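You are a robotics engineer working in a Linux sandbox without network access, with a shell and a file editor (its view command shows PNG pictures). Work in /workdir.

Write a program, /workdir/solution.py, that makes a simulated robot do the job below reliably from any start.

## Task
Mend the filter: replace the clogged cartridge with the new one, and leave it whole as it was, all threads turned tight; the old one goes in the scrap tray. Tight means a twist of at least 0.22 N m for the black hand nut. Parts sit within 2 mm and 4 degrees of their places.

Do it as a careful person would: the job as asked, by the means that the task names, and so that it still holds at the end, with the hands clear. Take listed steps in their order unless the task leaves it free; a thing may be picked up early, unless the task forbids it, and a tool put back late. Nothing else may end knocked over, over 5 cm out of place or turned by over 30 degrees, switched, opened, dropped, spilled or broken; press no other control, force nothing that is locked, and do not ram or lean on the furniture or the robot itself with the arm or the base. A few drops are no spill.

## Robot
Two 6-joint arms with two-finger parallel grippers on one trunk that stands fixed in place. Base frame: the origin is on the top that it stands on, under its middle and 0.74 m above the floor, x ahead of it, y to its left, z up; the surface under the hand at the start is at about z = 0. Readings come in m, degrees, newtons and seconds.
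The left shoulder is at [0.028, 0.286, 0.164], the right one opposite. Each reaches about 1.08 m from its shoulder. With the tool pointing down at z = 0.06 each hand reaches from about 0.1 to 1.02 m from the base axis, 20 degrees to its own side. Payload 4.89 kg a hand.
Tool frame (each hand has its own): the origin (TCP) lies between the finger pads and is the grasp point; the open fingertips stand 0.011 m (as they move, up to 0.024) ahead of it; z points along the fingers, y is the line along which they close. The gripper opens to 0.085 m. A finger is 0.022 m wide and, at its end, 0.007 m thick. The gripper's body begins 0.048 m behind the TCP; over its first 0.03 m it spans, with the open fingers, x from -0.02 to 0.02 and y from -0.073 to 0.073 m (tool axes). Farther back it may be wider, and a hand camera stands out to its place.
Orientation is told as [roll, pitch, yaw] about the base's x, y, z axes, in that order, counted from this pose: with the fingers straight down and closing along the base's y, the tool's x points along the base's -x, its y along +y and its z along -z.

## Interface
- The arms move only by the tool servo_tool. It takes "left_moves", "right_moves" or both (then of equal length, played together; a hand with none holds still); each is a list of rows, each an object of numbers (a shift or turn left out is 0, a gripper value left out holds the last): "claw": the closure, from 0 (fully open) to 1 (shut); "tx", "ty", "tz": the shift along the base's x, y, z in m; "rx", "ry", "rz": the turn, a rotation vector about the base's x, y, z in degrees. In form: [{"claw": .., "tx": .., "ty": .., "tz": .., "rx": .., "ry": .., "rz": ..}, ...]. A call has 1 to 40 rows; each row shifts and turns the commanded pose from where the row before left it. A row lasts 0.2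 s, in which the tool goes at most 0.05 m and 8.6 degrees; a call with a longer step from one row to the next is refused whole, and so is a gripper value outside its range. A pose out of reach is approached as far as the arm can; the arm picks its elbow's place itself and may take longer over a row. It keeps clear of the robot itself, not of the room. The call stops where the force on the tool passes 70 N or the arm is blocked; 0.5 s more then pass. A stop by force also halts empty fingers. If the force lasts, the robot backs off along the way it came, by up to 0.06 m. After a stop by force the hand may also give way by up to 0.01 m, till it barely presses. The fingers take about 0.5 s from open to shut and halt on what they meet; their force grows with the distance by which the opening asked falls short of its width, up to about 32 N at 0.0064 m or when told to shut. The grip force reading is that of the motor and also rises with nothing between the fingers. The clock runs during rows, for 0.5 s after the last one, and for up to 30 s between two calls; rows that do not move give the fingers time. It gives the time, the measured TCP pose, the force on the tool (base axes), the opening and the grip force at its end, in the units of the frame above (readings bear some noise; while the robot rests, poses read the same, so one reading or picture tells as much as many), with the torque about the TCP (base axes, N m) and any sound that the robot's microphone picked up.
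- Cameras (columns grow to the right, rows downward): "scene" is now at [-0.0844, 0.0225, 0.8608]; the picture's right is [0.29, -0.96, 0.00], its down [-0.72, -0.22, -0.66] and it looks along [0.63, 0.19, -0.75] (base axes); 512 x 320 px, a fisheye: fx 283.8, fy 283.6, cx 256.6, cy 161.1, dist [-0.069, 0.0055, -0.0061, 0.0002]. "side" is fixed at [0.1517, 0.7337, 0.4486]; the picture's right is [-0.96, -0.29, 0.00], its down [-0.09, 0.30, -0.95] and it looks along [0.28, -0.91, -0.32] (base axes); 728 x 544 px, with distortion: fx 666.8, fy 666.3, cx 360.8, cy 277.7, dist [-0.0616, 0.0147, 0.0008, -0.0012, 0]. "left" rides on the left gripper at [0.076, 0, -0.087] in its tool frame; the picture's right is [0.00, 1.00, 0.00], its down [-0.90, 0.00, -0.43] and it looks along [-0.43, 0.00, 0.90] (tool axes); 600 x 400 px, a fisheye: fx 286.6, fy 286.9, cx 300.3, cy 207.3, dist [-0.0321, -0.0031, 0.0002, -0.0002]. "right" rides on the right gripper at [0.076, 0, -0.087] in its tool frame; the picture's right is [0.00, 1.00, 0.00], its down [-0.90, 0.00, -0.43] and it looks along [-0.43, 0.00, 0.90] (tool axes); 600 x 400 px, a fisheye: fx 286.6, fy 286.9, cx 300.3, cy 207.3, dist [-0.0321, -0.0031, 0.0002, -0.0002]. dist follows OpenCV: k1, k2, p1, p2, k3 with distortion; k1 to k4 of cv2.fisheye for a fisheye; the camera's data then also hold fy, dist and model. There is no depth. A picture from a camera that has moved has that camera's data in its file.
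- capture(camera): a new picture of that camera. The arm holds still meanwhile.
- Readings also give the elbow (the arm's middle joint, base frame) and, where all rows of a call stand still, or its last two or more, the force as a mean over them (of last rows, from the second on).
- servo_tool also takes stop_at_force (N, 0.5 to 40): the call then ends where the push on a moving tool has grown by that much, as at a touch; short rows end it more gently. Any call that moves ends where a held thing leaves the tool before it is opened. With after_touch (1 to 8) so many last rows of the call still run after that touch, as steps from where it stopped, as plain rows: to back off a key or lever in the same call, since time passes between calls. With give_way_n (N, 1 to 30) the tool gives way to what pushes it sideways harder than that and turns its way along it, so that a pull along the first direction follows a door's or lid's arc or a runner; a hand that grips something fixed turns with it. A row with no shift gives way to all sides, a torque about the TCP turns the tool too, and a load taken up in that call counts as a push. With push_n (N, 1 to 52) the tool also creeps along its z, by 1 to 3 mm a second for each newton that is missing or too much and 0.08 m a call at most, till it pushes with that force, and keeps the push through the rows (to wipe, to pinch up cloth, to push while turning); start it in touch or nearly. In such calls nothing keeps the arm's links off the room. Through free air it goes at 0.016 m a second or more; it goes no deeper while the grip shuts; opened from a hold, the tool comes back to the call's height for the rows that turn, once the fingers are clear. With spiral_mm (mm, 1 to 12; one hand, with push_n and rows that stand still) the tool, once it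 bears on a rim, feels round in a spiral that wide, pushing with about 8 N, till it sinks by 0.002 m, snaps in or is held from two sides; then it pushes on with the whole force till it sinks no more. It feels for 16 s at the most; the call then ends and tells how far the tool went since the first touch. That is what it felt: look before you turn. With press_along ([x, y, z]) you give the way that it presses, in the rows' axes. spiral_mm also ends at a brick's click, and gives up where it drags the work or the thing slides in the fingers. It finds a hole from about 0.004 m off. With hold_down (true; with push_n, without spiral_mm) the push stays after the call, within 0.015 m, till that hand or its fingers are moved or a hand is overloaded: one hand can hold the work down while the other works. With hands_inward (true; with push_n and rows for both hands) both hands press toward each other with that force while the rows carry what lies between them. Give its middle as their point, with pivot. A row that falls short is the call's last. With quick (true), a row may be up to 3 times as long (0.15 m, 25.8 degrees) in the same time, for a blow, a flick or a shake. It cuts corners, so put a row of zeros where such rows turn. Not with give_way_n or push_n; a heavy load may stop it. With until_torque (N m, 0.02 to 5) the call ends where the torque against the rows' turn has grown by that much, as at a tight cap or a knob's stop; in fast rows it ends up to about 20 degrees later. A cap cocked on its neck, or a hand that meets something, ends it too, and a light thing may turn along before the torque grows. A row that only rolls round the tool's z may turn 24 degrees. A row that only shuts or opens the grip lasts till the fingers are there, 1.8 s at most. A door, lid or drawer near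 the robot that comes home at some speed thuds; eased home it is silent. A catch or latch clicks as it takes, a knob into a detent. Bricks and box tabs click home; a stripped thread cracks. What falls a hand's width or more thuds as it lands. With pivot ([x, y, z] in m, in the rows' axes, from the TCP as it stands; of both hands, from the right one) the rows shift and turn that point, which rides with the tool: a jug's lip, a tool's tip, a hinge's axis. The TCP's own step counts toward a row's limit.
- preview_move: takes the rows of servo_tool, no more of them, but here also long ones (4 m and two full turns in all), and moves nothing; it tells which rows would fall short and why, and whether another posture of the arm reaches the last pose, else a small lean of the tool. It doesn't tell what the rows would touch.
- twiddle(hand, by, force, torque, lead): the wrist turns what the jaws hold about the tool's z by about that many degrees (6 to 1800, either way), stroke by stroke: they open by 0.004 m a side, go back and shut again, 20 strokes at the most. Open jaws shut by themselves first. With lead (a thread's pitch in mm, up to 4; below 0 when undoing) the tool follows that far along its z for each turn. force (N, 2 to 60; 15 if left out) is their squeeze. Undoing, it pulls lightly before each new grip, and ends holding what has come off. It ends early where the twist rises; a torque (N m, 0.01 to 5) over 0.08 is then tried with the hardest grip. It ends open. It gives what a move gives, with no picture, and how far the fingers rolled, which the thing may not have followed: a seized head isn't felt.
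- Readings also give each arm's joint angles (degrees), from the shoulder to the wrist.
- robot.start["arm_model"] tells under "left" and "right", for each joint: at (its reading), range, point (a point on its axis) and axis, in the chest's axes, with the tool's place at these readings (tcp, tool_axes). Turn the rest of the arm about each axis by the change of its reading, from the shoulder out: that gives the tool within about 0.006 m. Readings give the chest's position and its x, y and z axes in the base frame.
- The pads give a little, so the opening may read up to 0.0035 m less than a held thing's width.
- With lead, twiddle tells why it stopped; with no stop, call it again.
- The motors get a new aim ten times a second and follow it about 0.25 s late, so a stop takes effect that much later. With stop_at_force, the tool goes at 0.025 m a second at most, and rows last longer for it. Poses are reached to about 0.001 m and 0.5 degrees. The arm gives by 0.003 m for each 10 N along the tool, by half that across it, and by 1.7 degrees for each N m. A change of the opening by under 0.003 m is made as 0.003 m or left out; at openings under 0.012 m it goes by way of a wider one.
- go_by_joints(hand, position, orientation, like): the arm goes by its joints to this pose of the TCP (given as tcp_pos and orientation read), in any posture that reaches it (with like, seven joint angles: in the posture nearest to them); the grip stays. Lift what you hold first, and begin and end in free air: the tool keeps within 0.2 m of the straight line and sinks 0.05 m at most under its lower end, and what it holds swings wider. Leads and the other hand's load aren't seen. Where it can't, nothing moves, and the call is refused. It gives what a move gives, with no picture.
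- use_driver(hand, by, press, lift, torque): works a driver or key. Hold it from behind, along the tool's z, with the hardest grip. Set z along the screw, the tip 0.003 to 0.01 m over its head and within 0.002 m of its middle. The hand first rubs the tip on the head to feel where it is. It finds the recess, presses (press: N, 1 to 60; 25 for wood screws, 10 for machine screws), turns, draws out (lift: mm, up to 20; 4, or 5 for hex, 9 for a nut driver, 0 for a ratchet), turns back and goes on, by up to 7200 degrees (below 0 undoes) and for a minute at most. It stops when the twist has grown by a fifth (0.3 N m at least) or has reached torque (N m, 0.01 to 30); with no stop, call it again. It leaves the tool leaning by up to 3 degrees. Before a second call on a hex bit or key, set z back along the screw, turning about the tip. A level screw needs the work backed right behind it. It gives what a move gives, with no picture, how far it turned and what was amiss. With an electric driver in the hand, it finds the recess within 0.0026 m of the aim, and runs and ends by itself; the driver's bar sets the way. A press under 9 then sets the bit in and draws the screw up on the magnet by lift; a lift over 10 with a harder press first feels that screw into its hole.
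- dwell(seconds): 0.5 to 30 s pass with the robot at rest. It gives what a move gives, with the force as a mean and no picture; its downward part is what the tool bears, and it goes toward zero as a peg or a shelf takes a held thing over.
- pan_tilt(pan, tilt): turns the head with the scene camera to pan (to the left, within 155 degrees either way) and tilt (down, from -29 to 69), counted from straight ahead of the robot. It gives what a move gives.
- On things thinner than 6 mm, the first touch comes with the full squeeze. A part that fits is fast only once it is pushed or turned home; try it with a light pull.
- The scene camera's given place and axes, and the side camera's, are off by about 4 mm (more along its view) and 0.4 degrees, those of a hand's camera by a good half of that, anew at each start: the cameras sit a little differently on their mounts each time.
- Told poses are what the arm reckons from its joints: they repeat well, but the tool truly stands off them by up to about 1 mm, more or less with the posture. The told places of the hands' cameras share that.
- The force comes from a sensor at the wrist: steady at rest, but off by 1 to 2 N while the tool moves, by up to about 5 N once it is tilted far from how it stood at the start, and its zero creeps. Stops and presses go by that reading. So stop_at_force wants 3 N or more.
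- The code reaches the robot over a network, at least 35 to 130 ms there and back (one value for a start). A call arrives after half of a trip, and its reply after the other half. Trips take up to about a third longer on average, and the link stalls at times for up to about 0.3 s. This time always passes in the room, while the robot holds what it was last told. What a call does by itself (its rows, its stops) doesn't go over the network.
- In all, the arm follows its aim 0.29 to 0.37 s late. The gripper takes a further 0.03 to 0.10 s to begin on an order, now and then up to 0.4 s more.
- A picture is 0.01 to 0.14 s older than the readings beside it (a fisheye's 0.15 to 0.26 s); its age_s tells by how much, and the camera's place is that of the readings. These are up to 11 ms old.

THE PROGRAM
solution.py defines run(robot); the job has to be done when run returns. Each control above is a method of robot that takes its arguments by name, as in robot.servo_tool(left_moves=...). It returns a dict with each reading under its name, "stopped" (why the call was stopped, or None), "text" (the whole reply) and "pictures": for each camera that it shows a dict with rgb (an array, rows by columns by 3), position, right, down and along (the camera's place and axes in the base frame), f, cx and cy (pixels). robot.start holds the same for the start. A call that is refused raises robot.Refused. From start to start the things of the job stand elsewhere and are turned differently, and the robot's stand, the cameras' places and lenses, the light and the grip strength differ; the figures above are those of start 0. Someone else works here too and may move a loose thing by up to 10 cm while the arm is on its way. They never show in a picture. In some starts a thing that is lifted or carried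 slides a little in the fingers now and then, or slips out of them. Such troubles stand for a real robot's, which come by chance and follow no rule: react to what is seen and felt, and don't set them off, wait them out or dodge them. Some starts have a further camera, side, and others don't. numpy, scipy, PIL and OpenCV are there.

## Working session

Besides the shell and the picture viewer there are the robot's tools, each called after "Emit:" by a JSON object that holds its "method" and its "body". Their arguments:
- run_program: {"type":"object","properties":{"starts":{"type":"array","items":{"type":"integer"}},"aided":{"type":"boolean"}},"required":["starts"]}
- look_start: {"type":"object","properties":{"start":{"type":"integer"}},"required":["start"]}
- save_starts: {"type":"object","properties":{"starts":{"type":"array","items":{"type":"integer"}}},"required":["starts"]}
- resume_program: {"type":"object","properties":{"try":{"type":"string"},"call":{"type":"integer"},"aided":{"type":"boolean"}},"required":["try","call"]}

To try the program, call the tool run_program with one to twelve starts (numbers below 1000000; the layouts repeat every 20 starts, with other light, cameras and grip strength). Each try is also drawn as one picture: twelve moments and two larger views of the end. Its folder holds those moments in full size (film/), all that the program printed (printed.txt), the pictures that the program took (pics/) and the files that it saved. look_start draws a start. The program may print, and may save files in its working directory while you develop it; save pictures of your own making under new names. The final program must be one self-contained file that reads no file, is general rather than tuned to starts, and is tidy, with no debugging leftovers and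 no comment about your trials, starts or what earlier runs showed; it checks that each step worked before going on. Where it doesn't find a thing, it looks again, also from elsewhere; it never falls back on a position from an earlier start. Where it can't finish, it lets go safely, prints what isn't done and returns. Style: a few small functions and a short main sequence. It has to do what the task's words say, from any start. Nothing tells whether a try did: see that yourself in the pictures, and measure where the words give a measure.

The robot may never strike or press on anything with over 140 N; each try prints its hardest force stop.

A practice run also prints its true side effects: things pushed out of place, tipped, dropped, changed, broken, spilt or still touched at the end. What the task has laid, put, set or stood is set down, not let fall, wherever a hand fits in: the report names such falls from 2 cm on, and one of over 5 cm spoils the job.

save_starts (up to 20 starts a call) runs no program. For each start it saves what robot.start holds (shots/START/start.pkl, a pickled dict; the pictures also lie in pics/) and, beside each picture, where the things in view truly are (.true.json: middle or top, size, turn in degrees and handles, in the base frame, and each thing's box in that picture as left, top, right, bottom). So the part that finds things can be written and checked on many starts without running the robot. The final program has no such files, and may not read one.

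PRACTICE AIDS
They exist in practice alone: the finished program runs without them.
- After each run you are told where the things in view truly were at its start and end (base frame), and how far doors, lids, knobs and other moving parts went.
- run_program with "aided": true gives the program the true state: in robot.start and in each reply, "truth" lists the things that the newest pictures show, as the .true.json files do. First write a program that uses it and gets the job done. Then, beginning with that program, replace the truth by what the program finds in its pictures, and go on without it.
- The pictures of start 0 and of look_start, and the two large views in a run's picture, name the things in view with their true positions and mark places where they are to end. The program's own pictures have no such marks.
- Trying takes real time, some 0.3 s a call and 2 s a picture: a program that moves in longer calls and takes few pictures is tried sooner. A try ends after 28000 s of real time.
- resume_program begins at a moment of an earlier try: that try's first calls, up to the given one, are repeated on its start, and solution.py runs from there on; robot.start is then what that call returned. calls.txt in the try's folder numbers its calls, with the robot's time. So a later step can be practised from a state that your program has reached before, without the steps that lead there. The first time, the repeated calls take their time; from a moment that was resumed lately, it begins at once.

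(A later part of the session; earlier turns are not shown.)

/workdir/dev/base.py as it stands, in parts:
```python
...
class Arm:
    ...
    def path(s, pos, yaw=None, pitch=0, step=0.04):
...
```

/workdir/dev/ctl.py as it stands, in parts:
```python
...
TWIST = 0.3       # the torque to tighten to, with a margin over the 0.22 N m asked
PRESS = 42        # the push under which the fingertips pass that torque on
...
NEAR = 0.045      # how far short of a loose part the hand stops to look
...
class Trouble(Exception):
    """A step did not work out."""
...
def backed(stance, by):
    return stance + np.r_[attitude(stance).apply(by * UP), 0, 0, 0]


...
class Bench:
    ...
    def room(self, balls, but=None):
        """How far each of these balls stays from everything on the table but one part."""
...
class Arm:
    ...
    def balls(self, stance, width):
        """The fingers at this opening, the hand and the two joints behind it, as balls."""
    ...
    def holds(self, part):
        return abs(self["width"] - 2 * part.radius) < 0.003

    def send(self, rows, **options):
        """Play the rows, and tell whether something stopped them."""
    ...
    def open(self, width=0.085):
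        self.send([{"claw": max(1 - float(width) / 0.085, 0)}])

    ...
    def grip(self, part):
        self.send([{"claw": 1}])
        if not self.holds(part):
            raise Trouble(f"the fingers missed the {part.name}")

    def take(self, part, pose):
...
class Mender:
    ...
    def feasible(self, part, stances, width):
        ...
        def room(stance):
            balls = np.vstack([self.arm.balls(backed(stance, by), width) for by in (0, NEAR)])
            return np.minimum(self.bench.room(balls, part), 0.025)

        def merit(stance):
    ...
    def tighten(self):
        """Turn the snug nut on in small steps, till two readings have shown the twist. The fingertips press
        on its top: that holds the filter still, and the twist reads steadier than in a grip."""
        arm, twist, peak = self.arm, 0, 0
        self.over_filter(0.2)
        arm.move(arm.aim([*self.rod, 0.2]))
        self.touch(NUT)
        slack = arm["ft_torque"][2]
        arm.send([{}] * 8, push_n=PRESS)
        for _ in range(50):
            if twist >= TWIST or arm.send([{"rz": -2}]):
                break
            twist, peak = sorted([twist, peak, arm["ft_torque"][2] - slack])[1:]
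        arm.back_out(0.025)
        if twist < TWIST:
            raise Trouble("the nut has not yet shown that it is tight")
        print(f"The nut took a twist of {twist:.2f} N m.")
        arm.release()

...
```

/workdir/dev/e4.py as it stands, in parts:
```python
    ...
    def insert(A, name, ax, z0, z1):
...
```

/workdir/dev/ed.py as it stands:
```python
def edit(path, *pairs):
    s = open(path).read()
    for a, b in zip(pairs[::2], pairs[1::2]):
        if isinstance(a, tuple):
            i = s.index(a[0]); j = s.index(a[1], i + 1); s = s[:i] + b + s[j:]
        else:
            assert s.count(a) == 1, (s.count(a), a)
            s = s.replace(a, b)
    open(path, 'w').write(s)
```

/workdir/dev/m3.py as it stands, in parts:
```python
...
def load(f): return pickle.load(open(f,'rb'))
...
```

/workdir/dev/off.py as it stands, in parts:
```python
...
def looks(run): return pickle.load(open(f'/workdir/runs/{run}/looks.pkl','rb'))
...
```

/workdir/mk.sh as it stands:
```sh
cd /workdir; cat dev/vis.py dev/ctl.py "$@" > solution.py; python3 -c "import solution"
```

```bash
cd /workdir && awk '/> tighten/{f=1} f' runs/033_start161/log.txt | grep -v "refine\|match\|> " | sed -E 's/ +/ /g' | cut -c1-210 | head -60
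```

```text
 980 1816.6 r 1 {'claw': 0.7} p [355.8 -37.6 204.2] [-0.3, -0.1, 36.4] F [-0.2, 0.7, 0.2] T [-0.07, -0.03, 0.0] w 0.0252 
 981 1819.8 r 13 {'stop_at_force': 4} p [355.9 -37.3 179.1] [0.1, 0.2, 35.9] F [-0.2, 0.7, 1.9] T [-0.09, -0.04, 0.01] w 0.0252 stopped in row 13 (right hand): the force on the tool changed by as much as was as
 982 1822.8 r 8 {} {'push_n': 42} p [355.9 -36.9 178.4] [-0.2, -0.1, 35.9] F [-8.0, -5.2, 40.7] T [-0.28, 0.24, -0.01] w 0.0277 
 983 1824.4 r 1 {'rz': -2} p [355.6 -36.5 178.5] [0.2, -0.1, 33.9] F [-8.1, -5.8, 42.3] T [-0.35, 0.24, 0.01] w 0.0255 
 984 1826.0 r 1 {'rz': -2} p [355.5 -36.6 179.1] [0.1, -0.1, 32.0] F [-7.7, -6.0, 42.8] T [-0.31, 0.3, 0.19] w 0.0171 
 985 1827.6 r 1 {'rz': -2} p [355.5 -36.4 176.9] [-0.2, -0.1, 30.3] F [-7.8, -4.9, 39.0] T [-0.37, 0.25, 0.23] w 0.0333 
 986 1829.2 r 1 {'rz': -2} p [355.6 -36.5 178.7] [-0.1, -0.1, 28.2] F [-8.9, -4.6, 41.6] T [-0.45, 0.21, 0.23] w 0.0224 
 987 1831.1 r 1 {'rz': -2} p [356.6 -37.3 176.5] [0.0, 0.1, 25.9] F [-6.9, -6.1, 37.4] T [-0.35, 0.07, -0.17] w 0.0325 
 988 1832.7 r 1 {'rz': -2} p [357.0 -37.3 177.4] [-0.3, -0.1, 23.9] F [-5.1, -4.9, 39.9] T [-0.54, 0.2, -0.03] w 0.0288 
 989 1834.3 r 1 {'rz': -2} p [357.4 -37.2 177.1] [-0.4, -0.1, 22.1] F [-5.0, -6.0, 37.3] T [-0.45, 0.08, 0.18] w 0.03 
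 990 1835.8 r 1 {'rz': -2} p [357.8 -37.2 176.5] [-0.4, -0.4, 20.0] F [-0.7, -4.4, 36.3] T [-0.39, 0.13, 0.0] w 0.0325 
 991 1837.3 r 1 {'rz': -2} p [357.9 -37.3 177.2] [-0.3, -0.5, 18.3] F [0.1, -3.9, 33.5] T [-0.46, 0.17, 0.19] w 0.0297 
 992 1838.9 r 1 {'rz': -2} p [358.4 -37.7 177.1] [-0.4, -0.3, 16.3] F [-0.1, -5.0, 37.2] T [-0.4, 0.14, 0.27] w 0.0291 
 993 1839.8 r 1 {'rz': -2} p [358.1 -37.6 177.0] [-0.6, -0.4, 14.2] F [2.5, -6.2, 36.3] T [-0.45, 0.04, 0.26] w 0.0291 
 994 1840.7 r 1 {'rz': -2} p [358.3 -37.9 176.8] [-0.5, -0.5, 12.4] F [0.6, -8.6, 37.0] T [-0.59, 0.07, 0.24] w 0.0297 
 995 1842.7 r 1 {'rz': -2} p [358.9 -37.1 175.3] [-0.5, -0.5, 10.1] F [4.4, -6.2, 32.0] T [-0.41, 0.14, -0.06] w 0.0372 
 996 1844.3 r 1 {'rz': -2} p [359.1 -37.6 177.8] [-0.3, -0.6, 8.2] F [2.6, -5.5, 38.7] T [-0.56, 0.3, 0.27] w 0.0252 
 997 1845.8 r 1 {'rz': -2} p [358.8 -37.3 176.2] [-0.1, -0.5, 6.1] F [2.8, -5.6, 35.6] T [-0.51, 0.2, 0.26] w 0.0311 
 998 1846.8 r 1 {'rz': -2} p [358.9 -37.5 176.1] [-0.1, -0.3, 4.3] F [3.2, -5.6, 33.7] T [-0.41, 0.18, 0.24] w 0.0311 
 999 1847.7 r 1 {'rz': -2} p [359.0 -37.8 175.9] [-0.1, -0.2, 2.1] F [3.3, -6.4, 33.7] T [-0.38, 0.19, 0.22] w 0.0311 
1000 1848.6 r 1 {'rz': -2} p [359.2 -38.0 175.5] [0.0, -0.2, 0.3] F [2.9, -6.4, 33.5] T [-0.33, 0.17, 0.21] w 0.0316 
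1001 1849.7 r 1 {'rz': -2} p [359.2 -37.9 175.0] [-0.1, -0.2, -2.0] F [1.2, -7.8, 34.1] T [-0.43, 0.12, 0.18] w 0.0325 
1002 1850.7 r 1 {'rz': -2} p [359.0 -38.2 175.0] [0.0, -0.3, -4.0] F [2.4, -7.7, 33.3] T [-0.38, 0.23, 0.16] w 0.0325 
1003 1851.6 r 1 {'rz': -2} p [358.9 -37.9 174.5] [-0.1, -0.2, -5.9] F [1.7, -7.2, 31.4] T [-0.37, 0.15, 0.14] w 0.0328 
1004 1852.5 r 1 {'rz': -2} p [358.4 -36.9 172.8] [0.5, -0.3, -8.1] F [4.4, -1.4, 25.5] T [-0.05, 0.11, 0.15] w 0.0336 
1005 1853.4 r 1 {'rz': -2} p [358.3 -37.0 172.3] [0.2, -0.3, -9.8] F [3.0, -3.1, 26.7] T [-0.17, 0.2, 0.18] w 0.0347 
1006 1854.3 r 1 {'rz': -2} p [358.1 -37.1 171.7] [0.2, -0.2, -11.7] F [2.7, -2.4, 24.5] T [-0.18, 0.09, 0.17] w 0.0356 
1007 1855.3 r 1 {'rz': -2} p [358.0 -37.0 170.5] [0.4, -0.4, -14.1] F [2.9, -3.7, 21.1] T [-0.09, 0.19, 0.13] w 0.0389 
1008 1856.2 r 1 {'rz': -2} p [358.0 -37.3 169.8] [0.2, -0.1, -16.1] F [3.4, -2.2, 19.5] T [-0.12, 0.03, 0.11] w 0.04 
1009 1857.1 r 1 {'rz': -2} p [357.5 -37.7 168.7] [0.4, -0.3, -18.0] F [3.0, -2.7, 16.9] T [-0.13, 0.13, 0.09] w 0.0423 
1010 1858.0 r 1 {'rz': -2} p [357.4 -37.6 167.4] [-0.1, -0.3, -19.9] F [1.9, -4.1, 15.5] T [-0.19, 0.08, 0.07] w 0.0445 
1011 1858.9 r 1 {'rz': -2} p [357.2 -37.5 167.1] [0.1, -0.2, -22.0] F [2.5, -4.1, 13.4] T [-0.14, 0.06, 0.1] w 0.0448 
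1012 1859.8 r 1 {'rz': -2} p [357.2 -37.7 166.8] [0.2, -0.2, -23.9] F [-0.6, -3.2, 13.2] T [-0.11, 0.05, 0.13] w 0.0456 
1013 1860.7 r 1 {'rz': -2} p [357.1 -37.8 167.3] [0.3, -0.2, -25.8] F [-1.0, -3.5, 13.9] T [-0.14, 0.05, 0.13] w 0.0448 
1014 1861.6 r 1 {'rz': -2} p [357.0 -37.8 167.2] [0.0, -0.3, -27.9] F [0.1, -3.2, 14.4] T [-0.07, 0.08, 0.11] w 0.0451 
1015 1862.5 r 1 {'rz': -2} p [356.8 -37.9 167.2] [0.3, -0.2, -29.9] F [-0.7, -3.4, 13.5] T [-0.15, 0.13, 0.1] w 0.0451 
1016 1863.5 r 1 {'rz': -2} p [356.6 -37.7 167.4] [0.1, -0.2, -31.8] F [-0.5, -3.1, 14.9] T [-0.08, 0.07, 0.1] w 0.0445 
1017 1864.4 r 1 {'rz': -2} p [356.4 -37.8 167.5] [0.1, -0.2, -34.0] F [-1.0, -6.3, 14.5] T [-0.08, 0.2, 0.11] w 0.0445 
1018 1865.3 r 1 {'rz': -2} p [356.3 -37.6 166.7] [0.1, -0.2, -35.9] F [-1.6, -5.5, 13.8] T [-0.12, 0.11, 0.09] w 0.0456 
1019 1866.3 r 1 {'rz': -2} p [356.1 -37.7 166.7] [0.2, -0.2, -37.9] F [-1.1, -3.5, 13.3] T [-0.07, 0.06, 0.08] w 0.0456 
1020 1867.2 r 1 {'rz': -2} p [356.0 -37.4 166.7] [0.2, -0.2, -39.9] F [-2.0, -5.8, 13.4] T [-0.09, 0.09, 0.1] w 0.0456 
1021 1868.1 r 1 {'rz': -2} p [355.9 -37.5 166.9] [0.3, -0.1, -41.8] F [-3.0, -2.2, 13.9] T [-0.1, 0.13, 0.09] w 0.0451 
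1022 1869.0 r 1 {'rz': -2} p [356.1 -37.6 167.8] [0.5, 0.0, -44.0] F [-3.0, -1.5, 15.3] T [-0.16, 0.06, 0.09] w 0.044 
1023 1869.9 r 1 {'rz': -2} p [356.0 -37.6 167.3] [0.3, -0.1, -45.9] F [-3.4, -2.4, 14.2] T [-0.09, 0.07, 0.08] w 0.0451 
1024 1870.8 r 1 {'rz': -2} p [356.2 -37.4 167.4] [0.3, 0.0, -47.8] F [-3.3, -3.6, 13.3] T [-0.05, 0.06, 0.1] w 0.0448 
1025 1871.7 r 1 {'rz': -2} p [356.2 -37.3 167.4] [0.1, 0.0, -49.8] F [-2.7, -2.0, 13.4] T [-0.06, 0.06, 0.1] w 0.0448 
1026 1872.6 r 1 {'rz': -2} p [356.5 -37.2 166.9] [0.3, 0.0, -51.9] F [-2.7, -1.5, 13.9] T [-0.14, 0.04, 0.07] w 0.0456 
1027 1873.5 r 1 {'rz': -2} p [356.2 -37.2 167.8] [0.2, -0.2, -54.1] F [-0.6, -3.2, 14.6] T [-0.02, 0.05, 0.1] w 0.044 
1028 1874.4 r 1 {'rz': -2} p [356.1 -37.2 167.5] [0.3, -0.1, -56.0] F [-3.0, -1.8, 14.3] T [-0.11, 0.13, 0.1] w 0.0445 
1029 1875.3 r 1 {'rz': -2} p [356.4 -36.9 166.7] [0.5, 0.0, -57.9] F [-2.7, -1.7, 13.6] T [-0.11, 0.08, 0.06] w 0.0456 
1030 1876.2 r 1 {'rz': -2} p [356.3 -36.9 166.9] [0.4, 0.0, -59.9] F [-3.3, -1.6, 14.2] T [-0.16, 0.08, 0.08] w 0.0451 
1031 1877.2 r 1 {'rz': -2} p [356.2 -37.1 167.5] [0.3, 0.0, -61.9] F [-2.8, -1.8, 14.1] T [-0.12, 0.13, 0.09] w 0.0445 
1032 1878.1 r 1 {'rz': -2} p [356.4 -37.0 167.2] [0.5, 0.0, -63.7] F [-3.0, -1.6, 14.3] T [-0.13, 0.01, 0.07] w 0.0451 
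1033 1879.2 r 2 p [355.2 -37.0 186.6] [0.0, 0.0, -64.2] F [-0.1, 0.7, 0.2] T [-0.08, -0.02, -0.01] w 0.0255 stopped in row 2 (right hand): the held thing left the tool; the commanded pose is now the measured on
1033 1879.2 !! Trouble('the nut has not yet shown that it is tight') [355.2 -37.0 186.6 0.0 0.0 -64.2] 
1034 1880.3 r 1 {'claw': 0.4647} p [355.2 -36.9 186.6] [0.0, 0.1, -64.2] F [0.1, 1.0, 0.2] T [-0.12, 0.02, -0.01] w 0.0456 
1036 1882.8 r 1 {'claw': 0.0} p [354.9 -37.3 231.4] [0.0, 0.1, -64.2] F [0.6, 1.2, -0.1] T [-0.13, 0.08, 0.0] w 0.0851 
1042 1891.9 r 1 {'claw': 0.7} p [356.6 -35.9 203.3] [-0.1, -0.3, 36.3] F [0.4, 1.2, 0.7] T [-0.12, 0.06, 0.03] w 0.0252 
1043 1894.8 r 12 {'stop_at_force': 4} p [356.4 -36.4 179.1] [0.0, 0.2, 36.3] F [-0.3, 0.5, 1.6] T [-0.02, -0.05, 0.02] w 0.0255 stopped in row 12 (right hand): the force on the tool changed by as much as was as
1044 1898.3 r 8 {} {'push_n': 42} p [355.8 -35.6 178.9] [0.0, -0.1, 36.3] F [-6.2, -2.5, 39.1] T [-0.12, 0.34, 0.03] w 0.0204 
```

```bash
cd /workdir && cat runs/02[5-9]_*/log.txt runs/03[23]_*/log.txt | grep "{'claw': 1}" | sed -E 's/.* w ([0-9.]+).*/\1/' | sort -n | uniq | tr '\n' ' '; python3 - <<'E'
import sys; sys.path.insert(0,'dev')
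from ed import edit
edit('dev/ctl.py',
'''            balls = np.vstack([self.arm.balls(backed(stance, by), width) for by in (0, NEAR)])
            return np.minimum(self.bench.room(balls, part), 0.025)
''',
'''            phases = (backed(stance, NEAR), width), (stance, width), (stance, min(width, 2 * part.radius))
            return np.minimum(self.bench.room(np.vstack([self.arm.balls(*phase) for phase in phases]), part), 0.025)
''',
'''        if not self.holds(part):
            raise Trouble(f"the fingers missed the {part.name}")
''',
'''        if not self.holds(part) or self["width"] > 2 * part.radius + 0.0015:
            raise Trouble(f"the fingers did not close on the {part.name} alone")
''',
'''            if twist >= TWIST or arm.send([{"rz": -2}]):''',
'''            if twist >= TWIST or arm["contact_force"][2] < PRESS / 2 or arm.send([{"rz": -2}]):''')
E
sh mk.sh; wc -l solution.py; tail -3 solution.py; python3 -m pyflakes solution.py 2>&1 | head; awk 'length>130' solution.py | wc -l
```

```text
0.0 0.0041 0.0043 0.0363 0.0364 0.0365 0.0366 0.0367 0.0368 0.0369 0.0371 0.0372 0.0373 0.0374 0.0375 0.0376 0.0377 0.0378 0.0379 0.038 0.0381 0.0382 0.0403 0.0404 0.0405 0.0407 0.0408 0.0409 0.041 0.0411 0.0412 0.0413 0.0415 0.0416 0.0417 0.0418 0.0419 0.042 0.0421 0.0422 0.0567 0.0568 0.0569 0.057 0.0571 0.0572 0.0573 0.0575 0.0576 0.0577 0.0578 0.0579 0.058 0.0581 0.0609 0.0615 0.0621 1054 solution.py
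        steps.pop(0)
    mender.withdraw()
    print(f"Not done: {'; '.join(step[0] for step in steps)}." if steps else "The filter is mended.")
python3.13: No module named pyflakes
2
```

Emit:
{"method": "run_program", "body": {"starts": [300,301,302,303,304,305,306,307,308,309]}}

```text
start 300: the program ran to its end; ended at 655 s after 357 calls; force stops 0; side effects: none; picture: runs/034_start300/film.png
truly, at the start (base frame, m): water filter head middle [0.34, -0.03, 0.076], turned -120.0 degrees; new cartridge middle [0.286, 0.186, 0.057], turned -109.0 degrees; clear filter bell middle [0.34, -0.03, 0.083], turned -120.0 degrees; black hand nut middle [0.34, -0.03, 0.144], turned -120.0 degrees; clogged cartridge middle [0.34, -0.03, 0.079], turned -120.0 degrees; scrap tray top [0.304, -0.216, 0.003], turned -91.0 degrees; water filter leaflet middle [0.565, 0.012, 0.133], turned -92.0 degrees; scrap tray middle [0.304, -0.216, 0.015], turned -91.0 degrees; tall coffee glass middle [0.435, -0.62, 0.066], turned -90.0 degrees; small green board middle [0.297, 0.189, 0.005], turned -97.0 degrees
truly, at the end (base frame, m): water filter head middle [0.34, -0.03, 0.076], turned -119.0 degrees; new cartridge middle [0.339, -0.03, 0.079], turned 161.0 degrees; clear filter bell middle [0.339, -0.031, 0.083], turned 60.0 degrees; black hand nut middle [0.34, -0.03, 0.145], turned -72.0 degrees; clogged cartridge middle [0.303, -0.217, 0.051], turned -120.0 degrees; scrap tray top [0.304, -0.216, 0.003], turned -91.0 degrees
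The nut took a twist of 0.30 N m.
The filter is mended.

start 301: the program ran to its end; ended at 668 s after 357 calls; force stops 0; side effects: none; picture: runs/034_start301/film.png
truly, at the start (base frame, m): water filter head middle [0.356, -0.036, 0.076], turned -138.0 degrees; new cartridge middle [0.271, 0.211, 0.057], turned -55.0 degrees; clear filter bell middle [0.356, -0.036, 0.083], turned -138.0 degrees; black hand nut middle [0.356, -0.036, 0.144], turned -138.0 degrees; clogged cartridge middle [0.356, -0.036, 0.079], turned -138.0 degrees; scrap tray top [0.312, -0.25, 0.003], turned -110.0 degrees; water filter leaflet middle [0.568, 0.058, 0.133], turned -91.0 degrees; scrap tray middle [0.312, -0.25, 0.015], turned -110.0 degrees; small green board middle [0.313, 0.219, 0.005], turned -89.0 degrees
truly, at the end (base frame, m): water filter head middle [0.355, -0.036, 0.076], turned -139.0 degrees; new cartridge middle [0.355, -0.036, 0.079], turned -163.0 degrees; clear filter bell middle [0.355, -0.036, 0.083], turned -108.0 degrees; black hand nut middle [0.355, -0.036, 0.145], turned -82.0 degrees; clogged cartridge middle [0.312, -0.247, 0.051], turned -95.0 degrees; scrap tray top [0.312, -0.25, 0.003], turned -110.0 degrees
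The nut took a twist of 0.34 N m.
The filter is mended.

start 302: the program ran to its end; ended at 703 s after 370 calls; force stops 0; side effects: none; picture: runs/034_start302/film.png
truly, at the start (base frame, m): water filter head middle [0.236, -0.066, 0.076], turned -61.0 degrees; new cartridge middle [0.373, 0.081, 0.057], turned 47.0 degrees; clear filter bell middle [0.236, -0.066, 0.083], turned -61.0 degrees; black hand nut middle [0.236, -0.066, 0.144], turned -61.0 degrees; clogged cartridge middle [0.236, -0.066, 0.079], turned -61.0 degrees; scrap tray top [0.371, -0.302, 0.003], turned -63.0 degrees; water filter leaflet middle [0.614, 0.093, 0.133], turned -94.0 degrees; tall coffee glass middle [0.485, -0.67, 0.066], turned -90.0 degrees; scrap tray middle [0.371, -0.302, 0.015], turned -63.0 degrees; small green board middle [0.34, 0.16, 0.005], turned -90.0 degrees; glass holder middle [0.39, -0.647, 0.035], turned -90.0 degrees
truly, at the end (base frame, m): water filter head middle [0.236, -0.067, 0.076], turned -61.0 degrees; new cartridge middle [0.236, -0.067, 0.079], turned 165.0 degrees; clear filter bell middle [0.236, -0.066, 0.083], turned 178.0 degrees; black hand nut middle [0.236, -0.067, 0.145], turned 114.0 degrees; clogged cartridge middle [0.37, -0.3, 0.051], turned -60.0 degrees; scrap tray top [0.371, -0.302, 0.003], turned -63.0 degrees; water filter leaflet middle [0.614, 0.093, 0.133], turned -94.0 degrees
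The nut took a twist of 0.34 N m.
The filter is mended.

start 303: the program ran to its end; ended at 718 s after 371 calls; force stops 0; side effects: none; picture: runs/034_start303/film.png
truly, at the start (base frame, m): water filter head middle [0.264, 0.037, 0.076], turned -87.0 degrees; new cartridge middle [0.32, 0.246, 0.057], turned -22.0 degrees; clear filter bell middle [0.264, 0.037, 0.083], turned -87.0 degrees; black hand nut middle [0.264, 0.037, 0.144], turned -87.0 degrees; clogged cartridge middle [0.264, 0.037, 0.079], turned -87.0 degrees; scrap tray top [0.323, -0.19, 0.003], turned -84.0 degrees; water filter leaflet middle [0.552, 0.1, 0.133], turned -93.0 degrees; scrap tray middle [0.323, -0.19, 0.015], turned -84.0 degrees
truly, at the end (base frame, m): water filter head middle [0.264, 0.037, 0.076], turned -87.0 degrees; new cartridge middle [0.264, 0.037, 0.079], turned -108.0 degrees; clear filter bell middle [0.264, 0.036, 0.083], turned 123.0 degrees; black hand nut middle [0.264, 0.037, 0.145], turned -29.0 degrees; clogged cartridge middle [0.322, -0.189, 0.051], turned -90.0 degrees; scrap tray top [0.323, -0.19, 0.003], turned -84.0 degrees; water filter leaflet middle [0.552, 0.1, 0.133], turned -93.0 degrees; tall coffee glass middle [0.435, -0.57, 0.066], turned -90.0 degrees
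The nut took a twist of 0.30 N m.
The filter is mended.

start 304: the program ran to its end; ended at 673 s after 359 calls; force stops 0; side effects: none; picture: runs/034_start304/film.png
truly, at the start (base frame, m): water filter head middle [0.208, -0.032, 0.076], turned -111.0 degrees; new cartridge middle [0.215, 0.195, 0.057], turned 139.0 degrees; clear filter bell middle [0.208, -0.032, 0.083], turned -111.0 degrees; black hand nut middle [0.208, -0.032, 0.144], turned -111.0 degrees; clogged cartridge middle [0.208, -0.032, 0.079], turned -111.0 degrees; scrap tray top [0.286, -0.22, 0.003], turned -103.0 degrees; water filter leaflet middle [0.551, 0.04, 0.133], turned -85.0 degrees
truly, at the end (base frame, m): water filter head middle [0.209, -0.032, 0.076], turned -112.0 degrees; new cartridge middle [0.208, -0.032, 0.079], turned -34.0 degrees; clear filter bell middle [0.208, -0.033, 0.083], turned 68.0 degrees; black hand nut middle [0.209, -0.032, 0.145], turned -32.0 degrees; clogged cartridge middle [0.286, -0.22, 0.051], turned -89.0 degrees; scrap tray top [0.286, -0.22, 0.003], turned -103.0 degrees
The nut took a twist of 0.32 N m.
The filter is mended.

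start 305: the program ran to its end; ended at 1126 s after 579 calls; force stops 0; side effects: none; picture: runs/034_start305/film.png
truly, at the start (base frame, m): water filter head middle [0.332, 0.096, 0.076], turned -83.0 degrees; new cartridge middle [0.141, 0.197, 0.021], turned -12.0 degrees; clear filter bell middle [0.332, 0.096, 0.083], turned -83.0 degrees; black hand nut middle [0.332, 0.096, 0.144], turned -83.0 degrees; clogged cartridge middle [0.332, 0.096, 0.079], turned -83.0 degrees; scrap tray top [0.345, -0.083, 0.003], turned -95.0 degrees; water filter leaflet middle [0.608, 0.137, 0.133], turned -92.0 degrees; scrap tray middle [0.345, -0.083, 0.015], turned -95.0 degrees; small green board middle [0.34, 0.31, 0.005], turned -90.0 degrees
truly, at the end (base frame, m): water filter head middle [0.332, 0.097, 0.076], turned -83.0 degrees; new cartridge middle [0.331, 0.097, 0.079], turned 18.0 degrees; clear filter bell middle [0.332, 0.096, 0.083], turned -133.0 degrees; black hand nut middle [0.332, 0.097, 0.145], turned -42.0 degrees; clogged cartridge middle [0.344, -0.083, 0.051], turned -90.0 degrees; scrap tray top [0.345, -0.083, 0.003], turned -95.0 degrees; tall coffee glass middle [0.485, -0.52, 0.066], turned -90.0 degrees; water filter leaflet middle [0.608, 0.137, 0.133], turned -92.0 degrees; glass holder middle [0.39, -0.497, 0.035], turned -90.0 degrees
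Setback: the bell slipped out of the fingers.
Setback: the bell slipped out of the fingers.
Setback: the bell slipped out of the fingers.
The nut took a twist of 0.32 N m.
The filter is mended.

start 306: the program ran to its end; ended at 736 s after 397 calls; force stops 0; side effects: none; picture: runs/034_start306/film.png
truly, at the start (base frame, m): water filter head middle [0.312, 0.042, 0.076], turned -126.0 degrees; new cartridge middle [0.314, 0.24, 0.057], turned -52.0 degrees; clear filter bell middle [0.312, 0.042, 0.083], turned -126.0 degrees; black hand nut middle [0.312, 0.042, 0.144], turned -126.0 degrees; clogged cartridge middle [0.312, 0.042, 0.079], turned -126.0 degrees; scrap tray top [0.351, -0.179, 0.003], turned -88.0 degrees; water filter leaflet middle [0.596, 0.123, 0.133], turned -82.0 degrees; scrap tray middle [0.351, -0.179, 0.015], turned -88.0 degrees; small green board middle [0.349, 0.256, 0.005], turned -77.0 degrees
truly, at the end (base frame, m): water filter head middle [0.313, 0.043, 0.076], turned -127.0 degrees; new cartridge middle [0.314, 0.043, 0.079], turned -178.0 degrees; clear filter bell middle [0.313, 0.043, 0.083], turned 22.0 degrees; black hand nut middle [0.313, 0.043, 0.145], turned -110.0 degrees; clogged cartridge middle [0.35, -0.178, 0.051], turned -120.0 degrees; scrap tray top [0.351, -0.179, 0.003], turned -88.0 degrees; water filter leaflet middle [0.596, 0.123, 0.133], turned -82.0 degrees; tall coffee glass middle [0.485, -0.57, 0.066], turned -90.0 degrees
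Setback: the nut has not yet shown that it is tight.
Setback: the nut has not yet shown that it is tight.
The nut took a twist of 0.32 N m.
The filter is mended.

start 307: the program ran to its end; ended at 694 s after 374 calls; force stops 0; side effects: none; picture: runs/034_start307/film.png
truly, at the start (base frame, m): water filter head middle [0.404, 0.003, 0.076], turned -107.0 degrees; new cartridge middle [0.39, 0.173, 0.057], turned 77.0 degrees; clear filter bell middle [0.404, 0.003, 0.083], turned -107.0 degrees; black hand nut middle [0.404, 0.003, 0.144], turned -107.0 degrees; clogged cartridge middle [0.404, 0.003, 0.079], turned -107.0 degrees; scrap tray top [0.338, -0.225, 0.003], turned -74.0 degrees; water filter leaflet middle [0.619, 0.046, 0.133], turned -88.0 degrees; scrap tray middle [0.338, -0.225, 0.015], turned -74.0 degrees; small green board middle [0.346, 0.213, 0.005], turned -97.0 degrees
truly, at the end (base frame, m): water filter head middle [0.405, 0.002, 0.076], turned -107.0 degrees; new cartridge middle [0.404, 0.002, 0.079], turned 119.0 degrees; clear filter bell middle [0.404, 0.002, 0.083], turned 73.0 degrees; black hand nut middle [0.405, 0.002, 0.145], turned -167.0 degrees; clogged cartridge middle [0.336, -0.223, 0.051], turned -90.0 degrees; scrap tray top [0.338, -0.225, 0.003], turned -74.0 degrees
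Setback: the nut has not yet shown that it is tight.
The nut took a twist of 0.36 N m.
The filter is mended.

start 308: the program ran to its end; ended at 916 s after 501 calls; force stops 0; side effects: none; picture: runs/034_start308/film.png
truly, at the start (base frame, m): water filter head middle [0.411, 0.025, 0.076], turned -123.0 degrees; new cartridge middle [0.248, 0.099, 0.021], turned -4.0 degrees; clear filter bell middle [0.411, 0.025, 0.083], turned -123.0 degrees; black hand nut middle [0.411, 0.025, 0.144], turned -123.0 degrees; clogged cartridge middle [0.411, 0.025, 0.079], turned -123.0 degrees; scrap tray top [0.37, -0.205, 0.003], turned -107.0 degrees; water filter leaflet middle [0.618, 0.138, 0.133], turned -92.0 degrees; scrap tray middle [0.37, -0.205, 0.015], turned -107.0 degrees; tall coffee glass middle [0.485, -0.57, 0.066], turned -90.0 degrees; glass holder middle [0.39, -0.547, 0.035], turned -90.0 degrees; small green board middle [0.337, 0.252, 0.005], turned -96.0 degrees
truly, at the end (base frame, m): water filter head middle [0.411, 0.025, 0.076], turned -123.0 degrees; new cartridge middle [0.411, 0.025, 0.079], turned -18.0 degrees; clear filter bell middle [0.41, 0.025, 0.083], turned 64.0 degrees; black hand nut middle [0.411, 0.025, 0.145], turned -63.0 degrees; clogged cartridge middle [0.369, -0.203, 0.051], turned -120.0 degrees; scrap tray top [0.37, -0.205, 0.003], turned -107.0 degrees; water filter leaflet middle [0.618, 0.138, 0.133], turned -92.0 degrees; tall coffee glass middle [0.485, -0.57, 0.066], turned -90.0 degrees
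Setback: the new cartridge slipped out of the fingers.
Setback: the nut slipped out of the fingers.
The nut took a twist of 0.31 N m.
The filter is mended.

start 309: the program ran to its end; ended at 855 s after 461 calls; force stops 0; side effects: none; picture: runs/034_start309/film.png
truly, at the start (base frame, m): water filter head middle [0.244, 0.007, 0.076], turned -104.0 degrees; new cartridge middle [0.329, 0.186, 0.057], turned -146.0 degrees; clear filter bell middle [0.244, 0.007, 0.083], turned -104.0 degrees; black hand nut middle [0.244, 0.007, 0.144], turned -104.0 degrees; clogged cartridge middle [0.244, 0.007, 0.079], turned -104.0 degrees; scrap tray top [0.312, -0.2, 0.003], turned -100.0 degrees; water filter leaflet middle [0.558, 0.093, 0.133], turned -85.0 degrees
truly, at the end (base frame, m): water filter head middle [0.244, 0.006, 0.076], turned -104.0 degrees; new cartridge middle [0.244, 0.006, 0.079], turned -120.0 degrees; clear filter bell middle [0.245, 0.007, 0.083], turned 76.0 degrees; black hand nut middle [0.244, 0.006, 0.145], turned 12.0 degrees; clogged cartridge middle [0.31, -0.2, 0.051], turned -94.0 degrees; scrap tray top [0.312, -0.2, 0.003], turned -100.0 degrees; water filter leaflet middle [0.558, 0.093, 0.133], turned -85.0 degrees; tall coffee glass middle [0.435, -0.57, 0.066], turned -90.0 degrees
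Setback: the new cartridge slipped out of the fingers.
Setback: the new cartridge slipped out of the fingers.
Setback: the nut has not yet shown that it is tight.
The nut took a twist of 0.34 N m.
The filter is mended.
```

View /workdir/runs/034_start305/film.png

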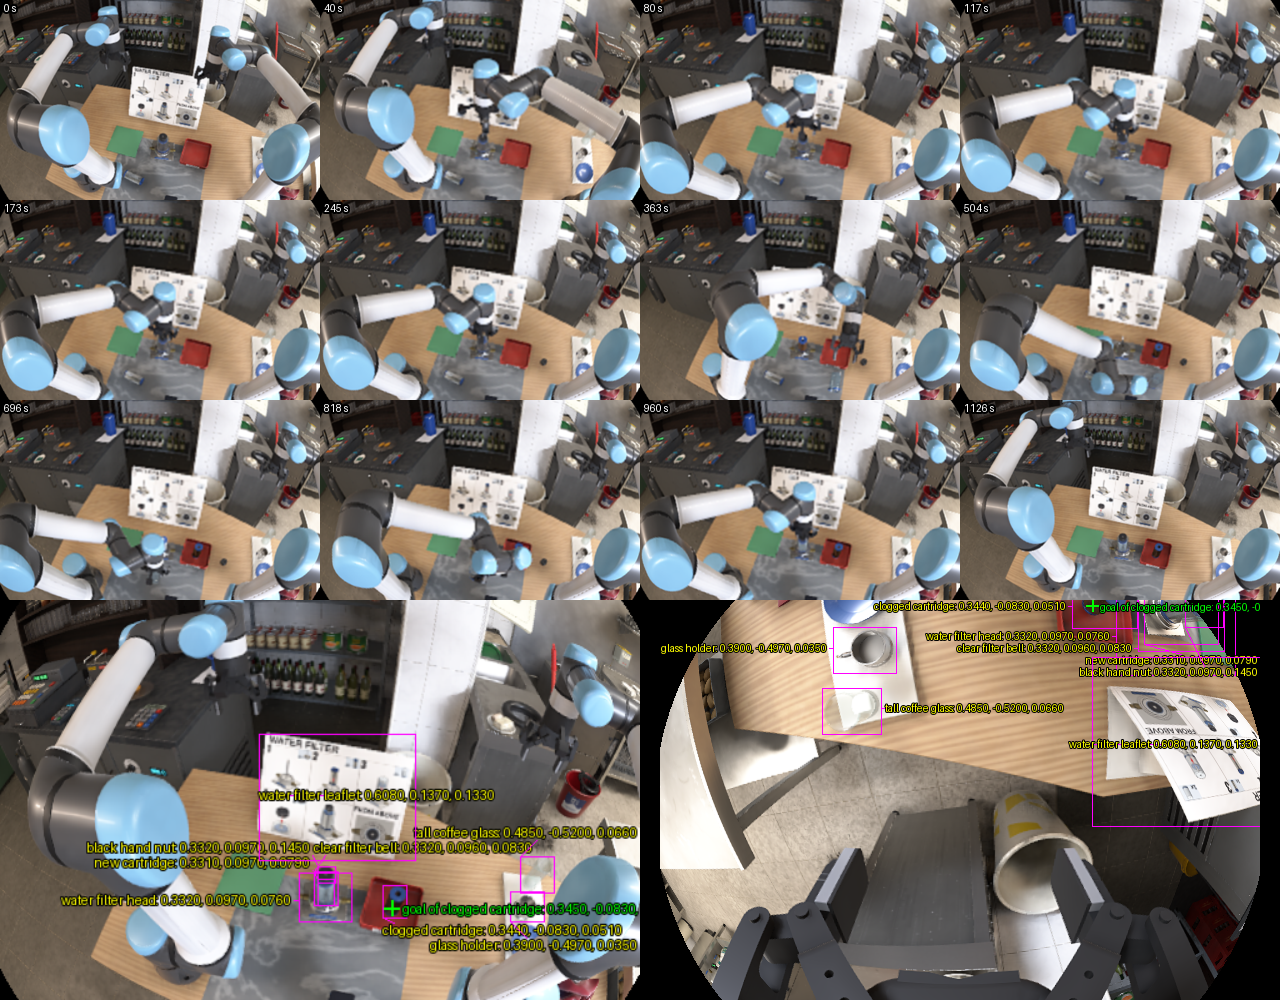

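```bash
cd /workdir && python3 - <<'E'
import pickle,glob
for f in sorted(glob.glob('runs/02[78]_*/looks.pkl'))[:8]:
    A=pickle.load(open(f,'rb'))
    s=[(k,L['truth']['black hand nut']) for k,L in A.items() if 'black hand nut' in L['truth']]
    print(f[5:17],[(k,t['centre'][2],t.get('foot_top_z')) for k,t in s[:1]+s[8:9]+s[-2:]])
print(s[0][1]); print(s[-1][1])
E
cat dev/x_tight.py | head -40; cat runs/034_start305/printed.txt; tail -5 runs/034_start305/calls.txt | cut -c1-200
```

```text
027_start203 [(6, 0.144, [0.134, 0.155]), (30, 0.144, [0.134, 0.155]), (389, 0.145, [0.134, 0.155]), (392, 0.145, [0.134, 0.155])]
027_start205 [(6, 0.144, [0.134, 0.155]), (30, 0.144, [0.134, 0.155]), (513, 0.145, [0.134, 0.155]), (516, 0.145, [0.134, 0.155])]
027_start206 [(6, 0.144, [0.134, 0.155]), (30, 0.144, [0.134, 0.155]), (367, 0.145, [0.134, 0.155]), (370, 0.145, [0.134, 0.155])]
027_start208 [(6, 0.144, [0.134, 0.155]), (30, 0.144, [0.134, 0.155]), (890, 0.145, [0.134, 0.155]), (893, 0.145, [0.134, 0.155])]
027_start212 [(6, 0.144, [0.134, 0.155]), (30, 0.144, [0.134, 0.155]), (407, 0.145, [0.134, 0.155]), (410, 0.145, [0.134, 0.155])]
027_start213 [(6, 0.144, [0.134, 0.155]), (30, 0.144, [0.134, 0.155]), (370, 0.145, [0.134, 0.155]), (373, 0.145, [0.134, 0.155])]
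027_start214 [(6, 0.144, [0.134, 0.155]), (30, 0.144, [0.134, 0.155]), (456, 0.145, [0.134, 0.155]), (459, 0.145, [0.134, 0.155])]
027_start215 [(6, 0.144, [0.134, 0.155]), (30, 0.144, [0.134, 0.155]), (347, 0.145, [0.134, 0.155]), (350, 0.145, [0.134, 0.155])]
{'name': 'black hand nut', 'centre': [0.238, 0.026, 0.144], 'size': [0.038, 0.038, 0.021], 'yaw': -106.0, 'tilt': 0, 'foot_top_z': [0.134, 0.155]}
{'name': 'black hand nut', 'centre': [0.239, 0.026, 0.145], 'size': [0.038, 0.038, 0.021], 'yaw': 19.0, 'tilt': 0, 'foot_top_z': [0.134, 0.155]}

def run(robot):
    global TWIST
    np.set_printoptions(suppress=True, precision=2, linewidth=220)
    m = Mender(robot)
    if m.idle.stance[2] < m.arm.stance[2]: m.arm, m.idle = m.idle, m.arm
    arm = m.arm; m.rod = arm.stance[:2]
    out = open('x.txt', 'w')
    def truth():
        T = {t['name']: t for t in robot.capture(camera=arm.name)['truth'] if 'centre' in t}
        try: return 'rel', wrap(T['black hand nut']['yaw'] - T['water filter head']['yaw']), 'head', T['water filter head']['yaw'], T['water filter head']['centre']
        except KeyError: return ()
    send = arm.send
    def spy(rows, **o):
        r = send(rows, **o)
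        print(len(rows), rows[0] if len(rows[0]) < 4 else '', o, '%.1f z%.1f' % (arm.stance[5], arm.stance[2] * 1000), arm['ft_torque'], 'F', arm['contact_force'], 'g', arm['grasp_force'], arm['width'], *truth(), ' | '.join(l for l in arm.readings['text'].split('\n') if not l.startswith(('left_', 'right_', 'chest', 'head pan', 'clock', 'left joints', 'right joints', 'stops so far'))), file=out, flush=True)
        return r
    arm.send = spy
    print(m.tighten(), file=out)
    TWIST = 0.55
    print(m.tighten(), file=out)
    m.withdraw()
Setback: the bell slipped out of the fingers.
Setback: the bell slipped out of the fingers.
Setback: the bell slipped out of the fingers.
The nut took a twist of 0.32 N m.
The filter is mended.
575 1118.5 s capture
576 1119.6 s servo_tool
577 1121.1 s servo_tool
578 1122.0 s servo_tool
579 1126.2 s servo_tool
```

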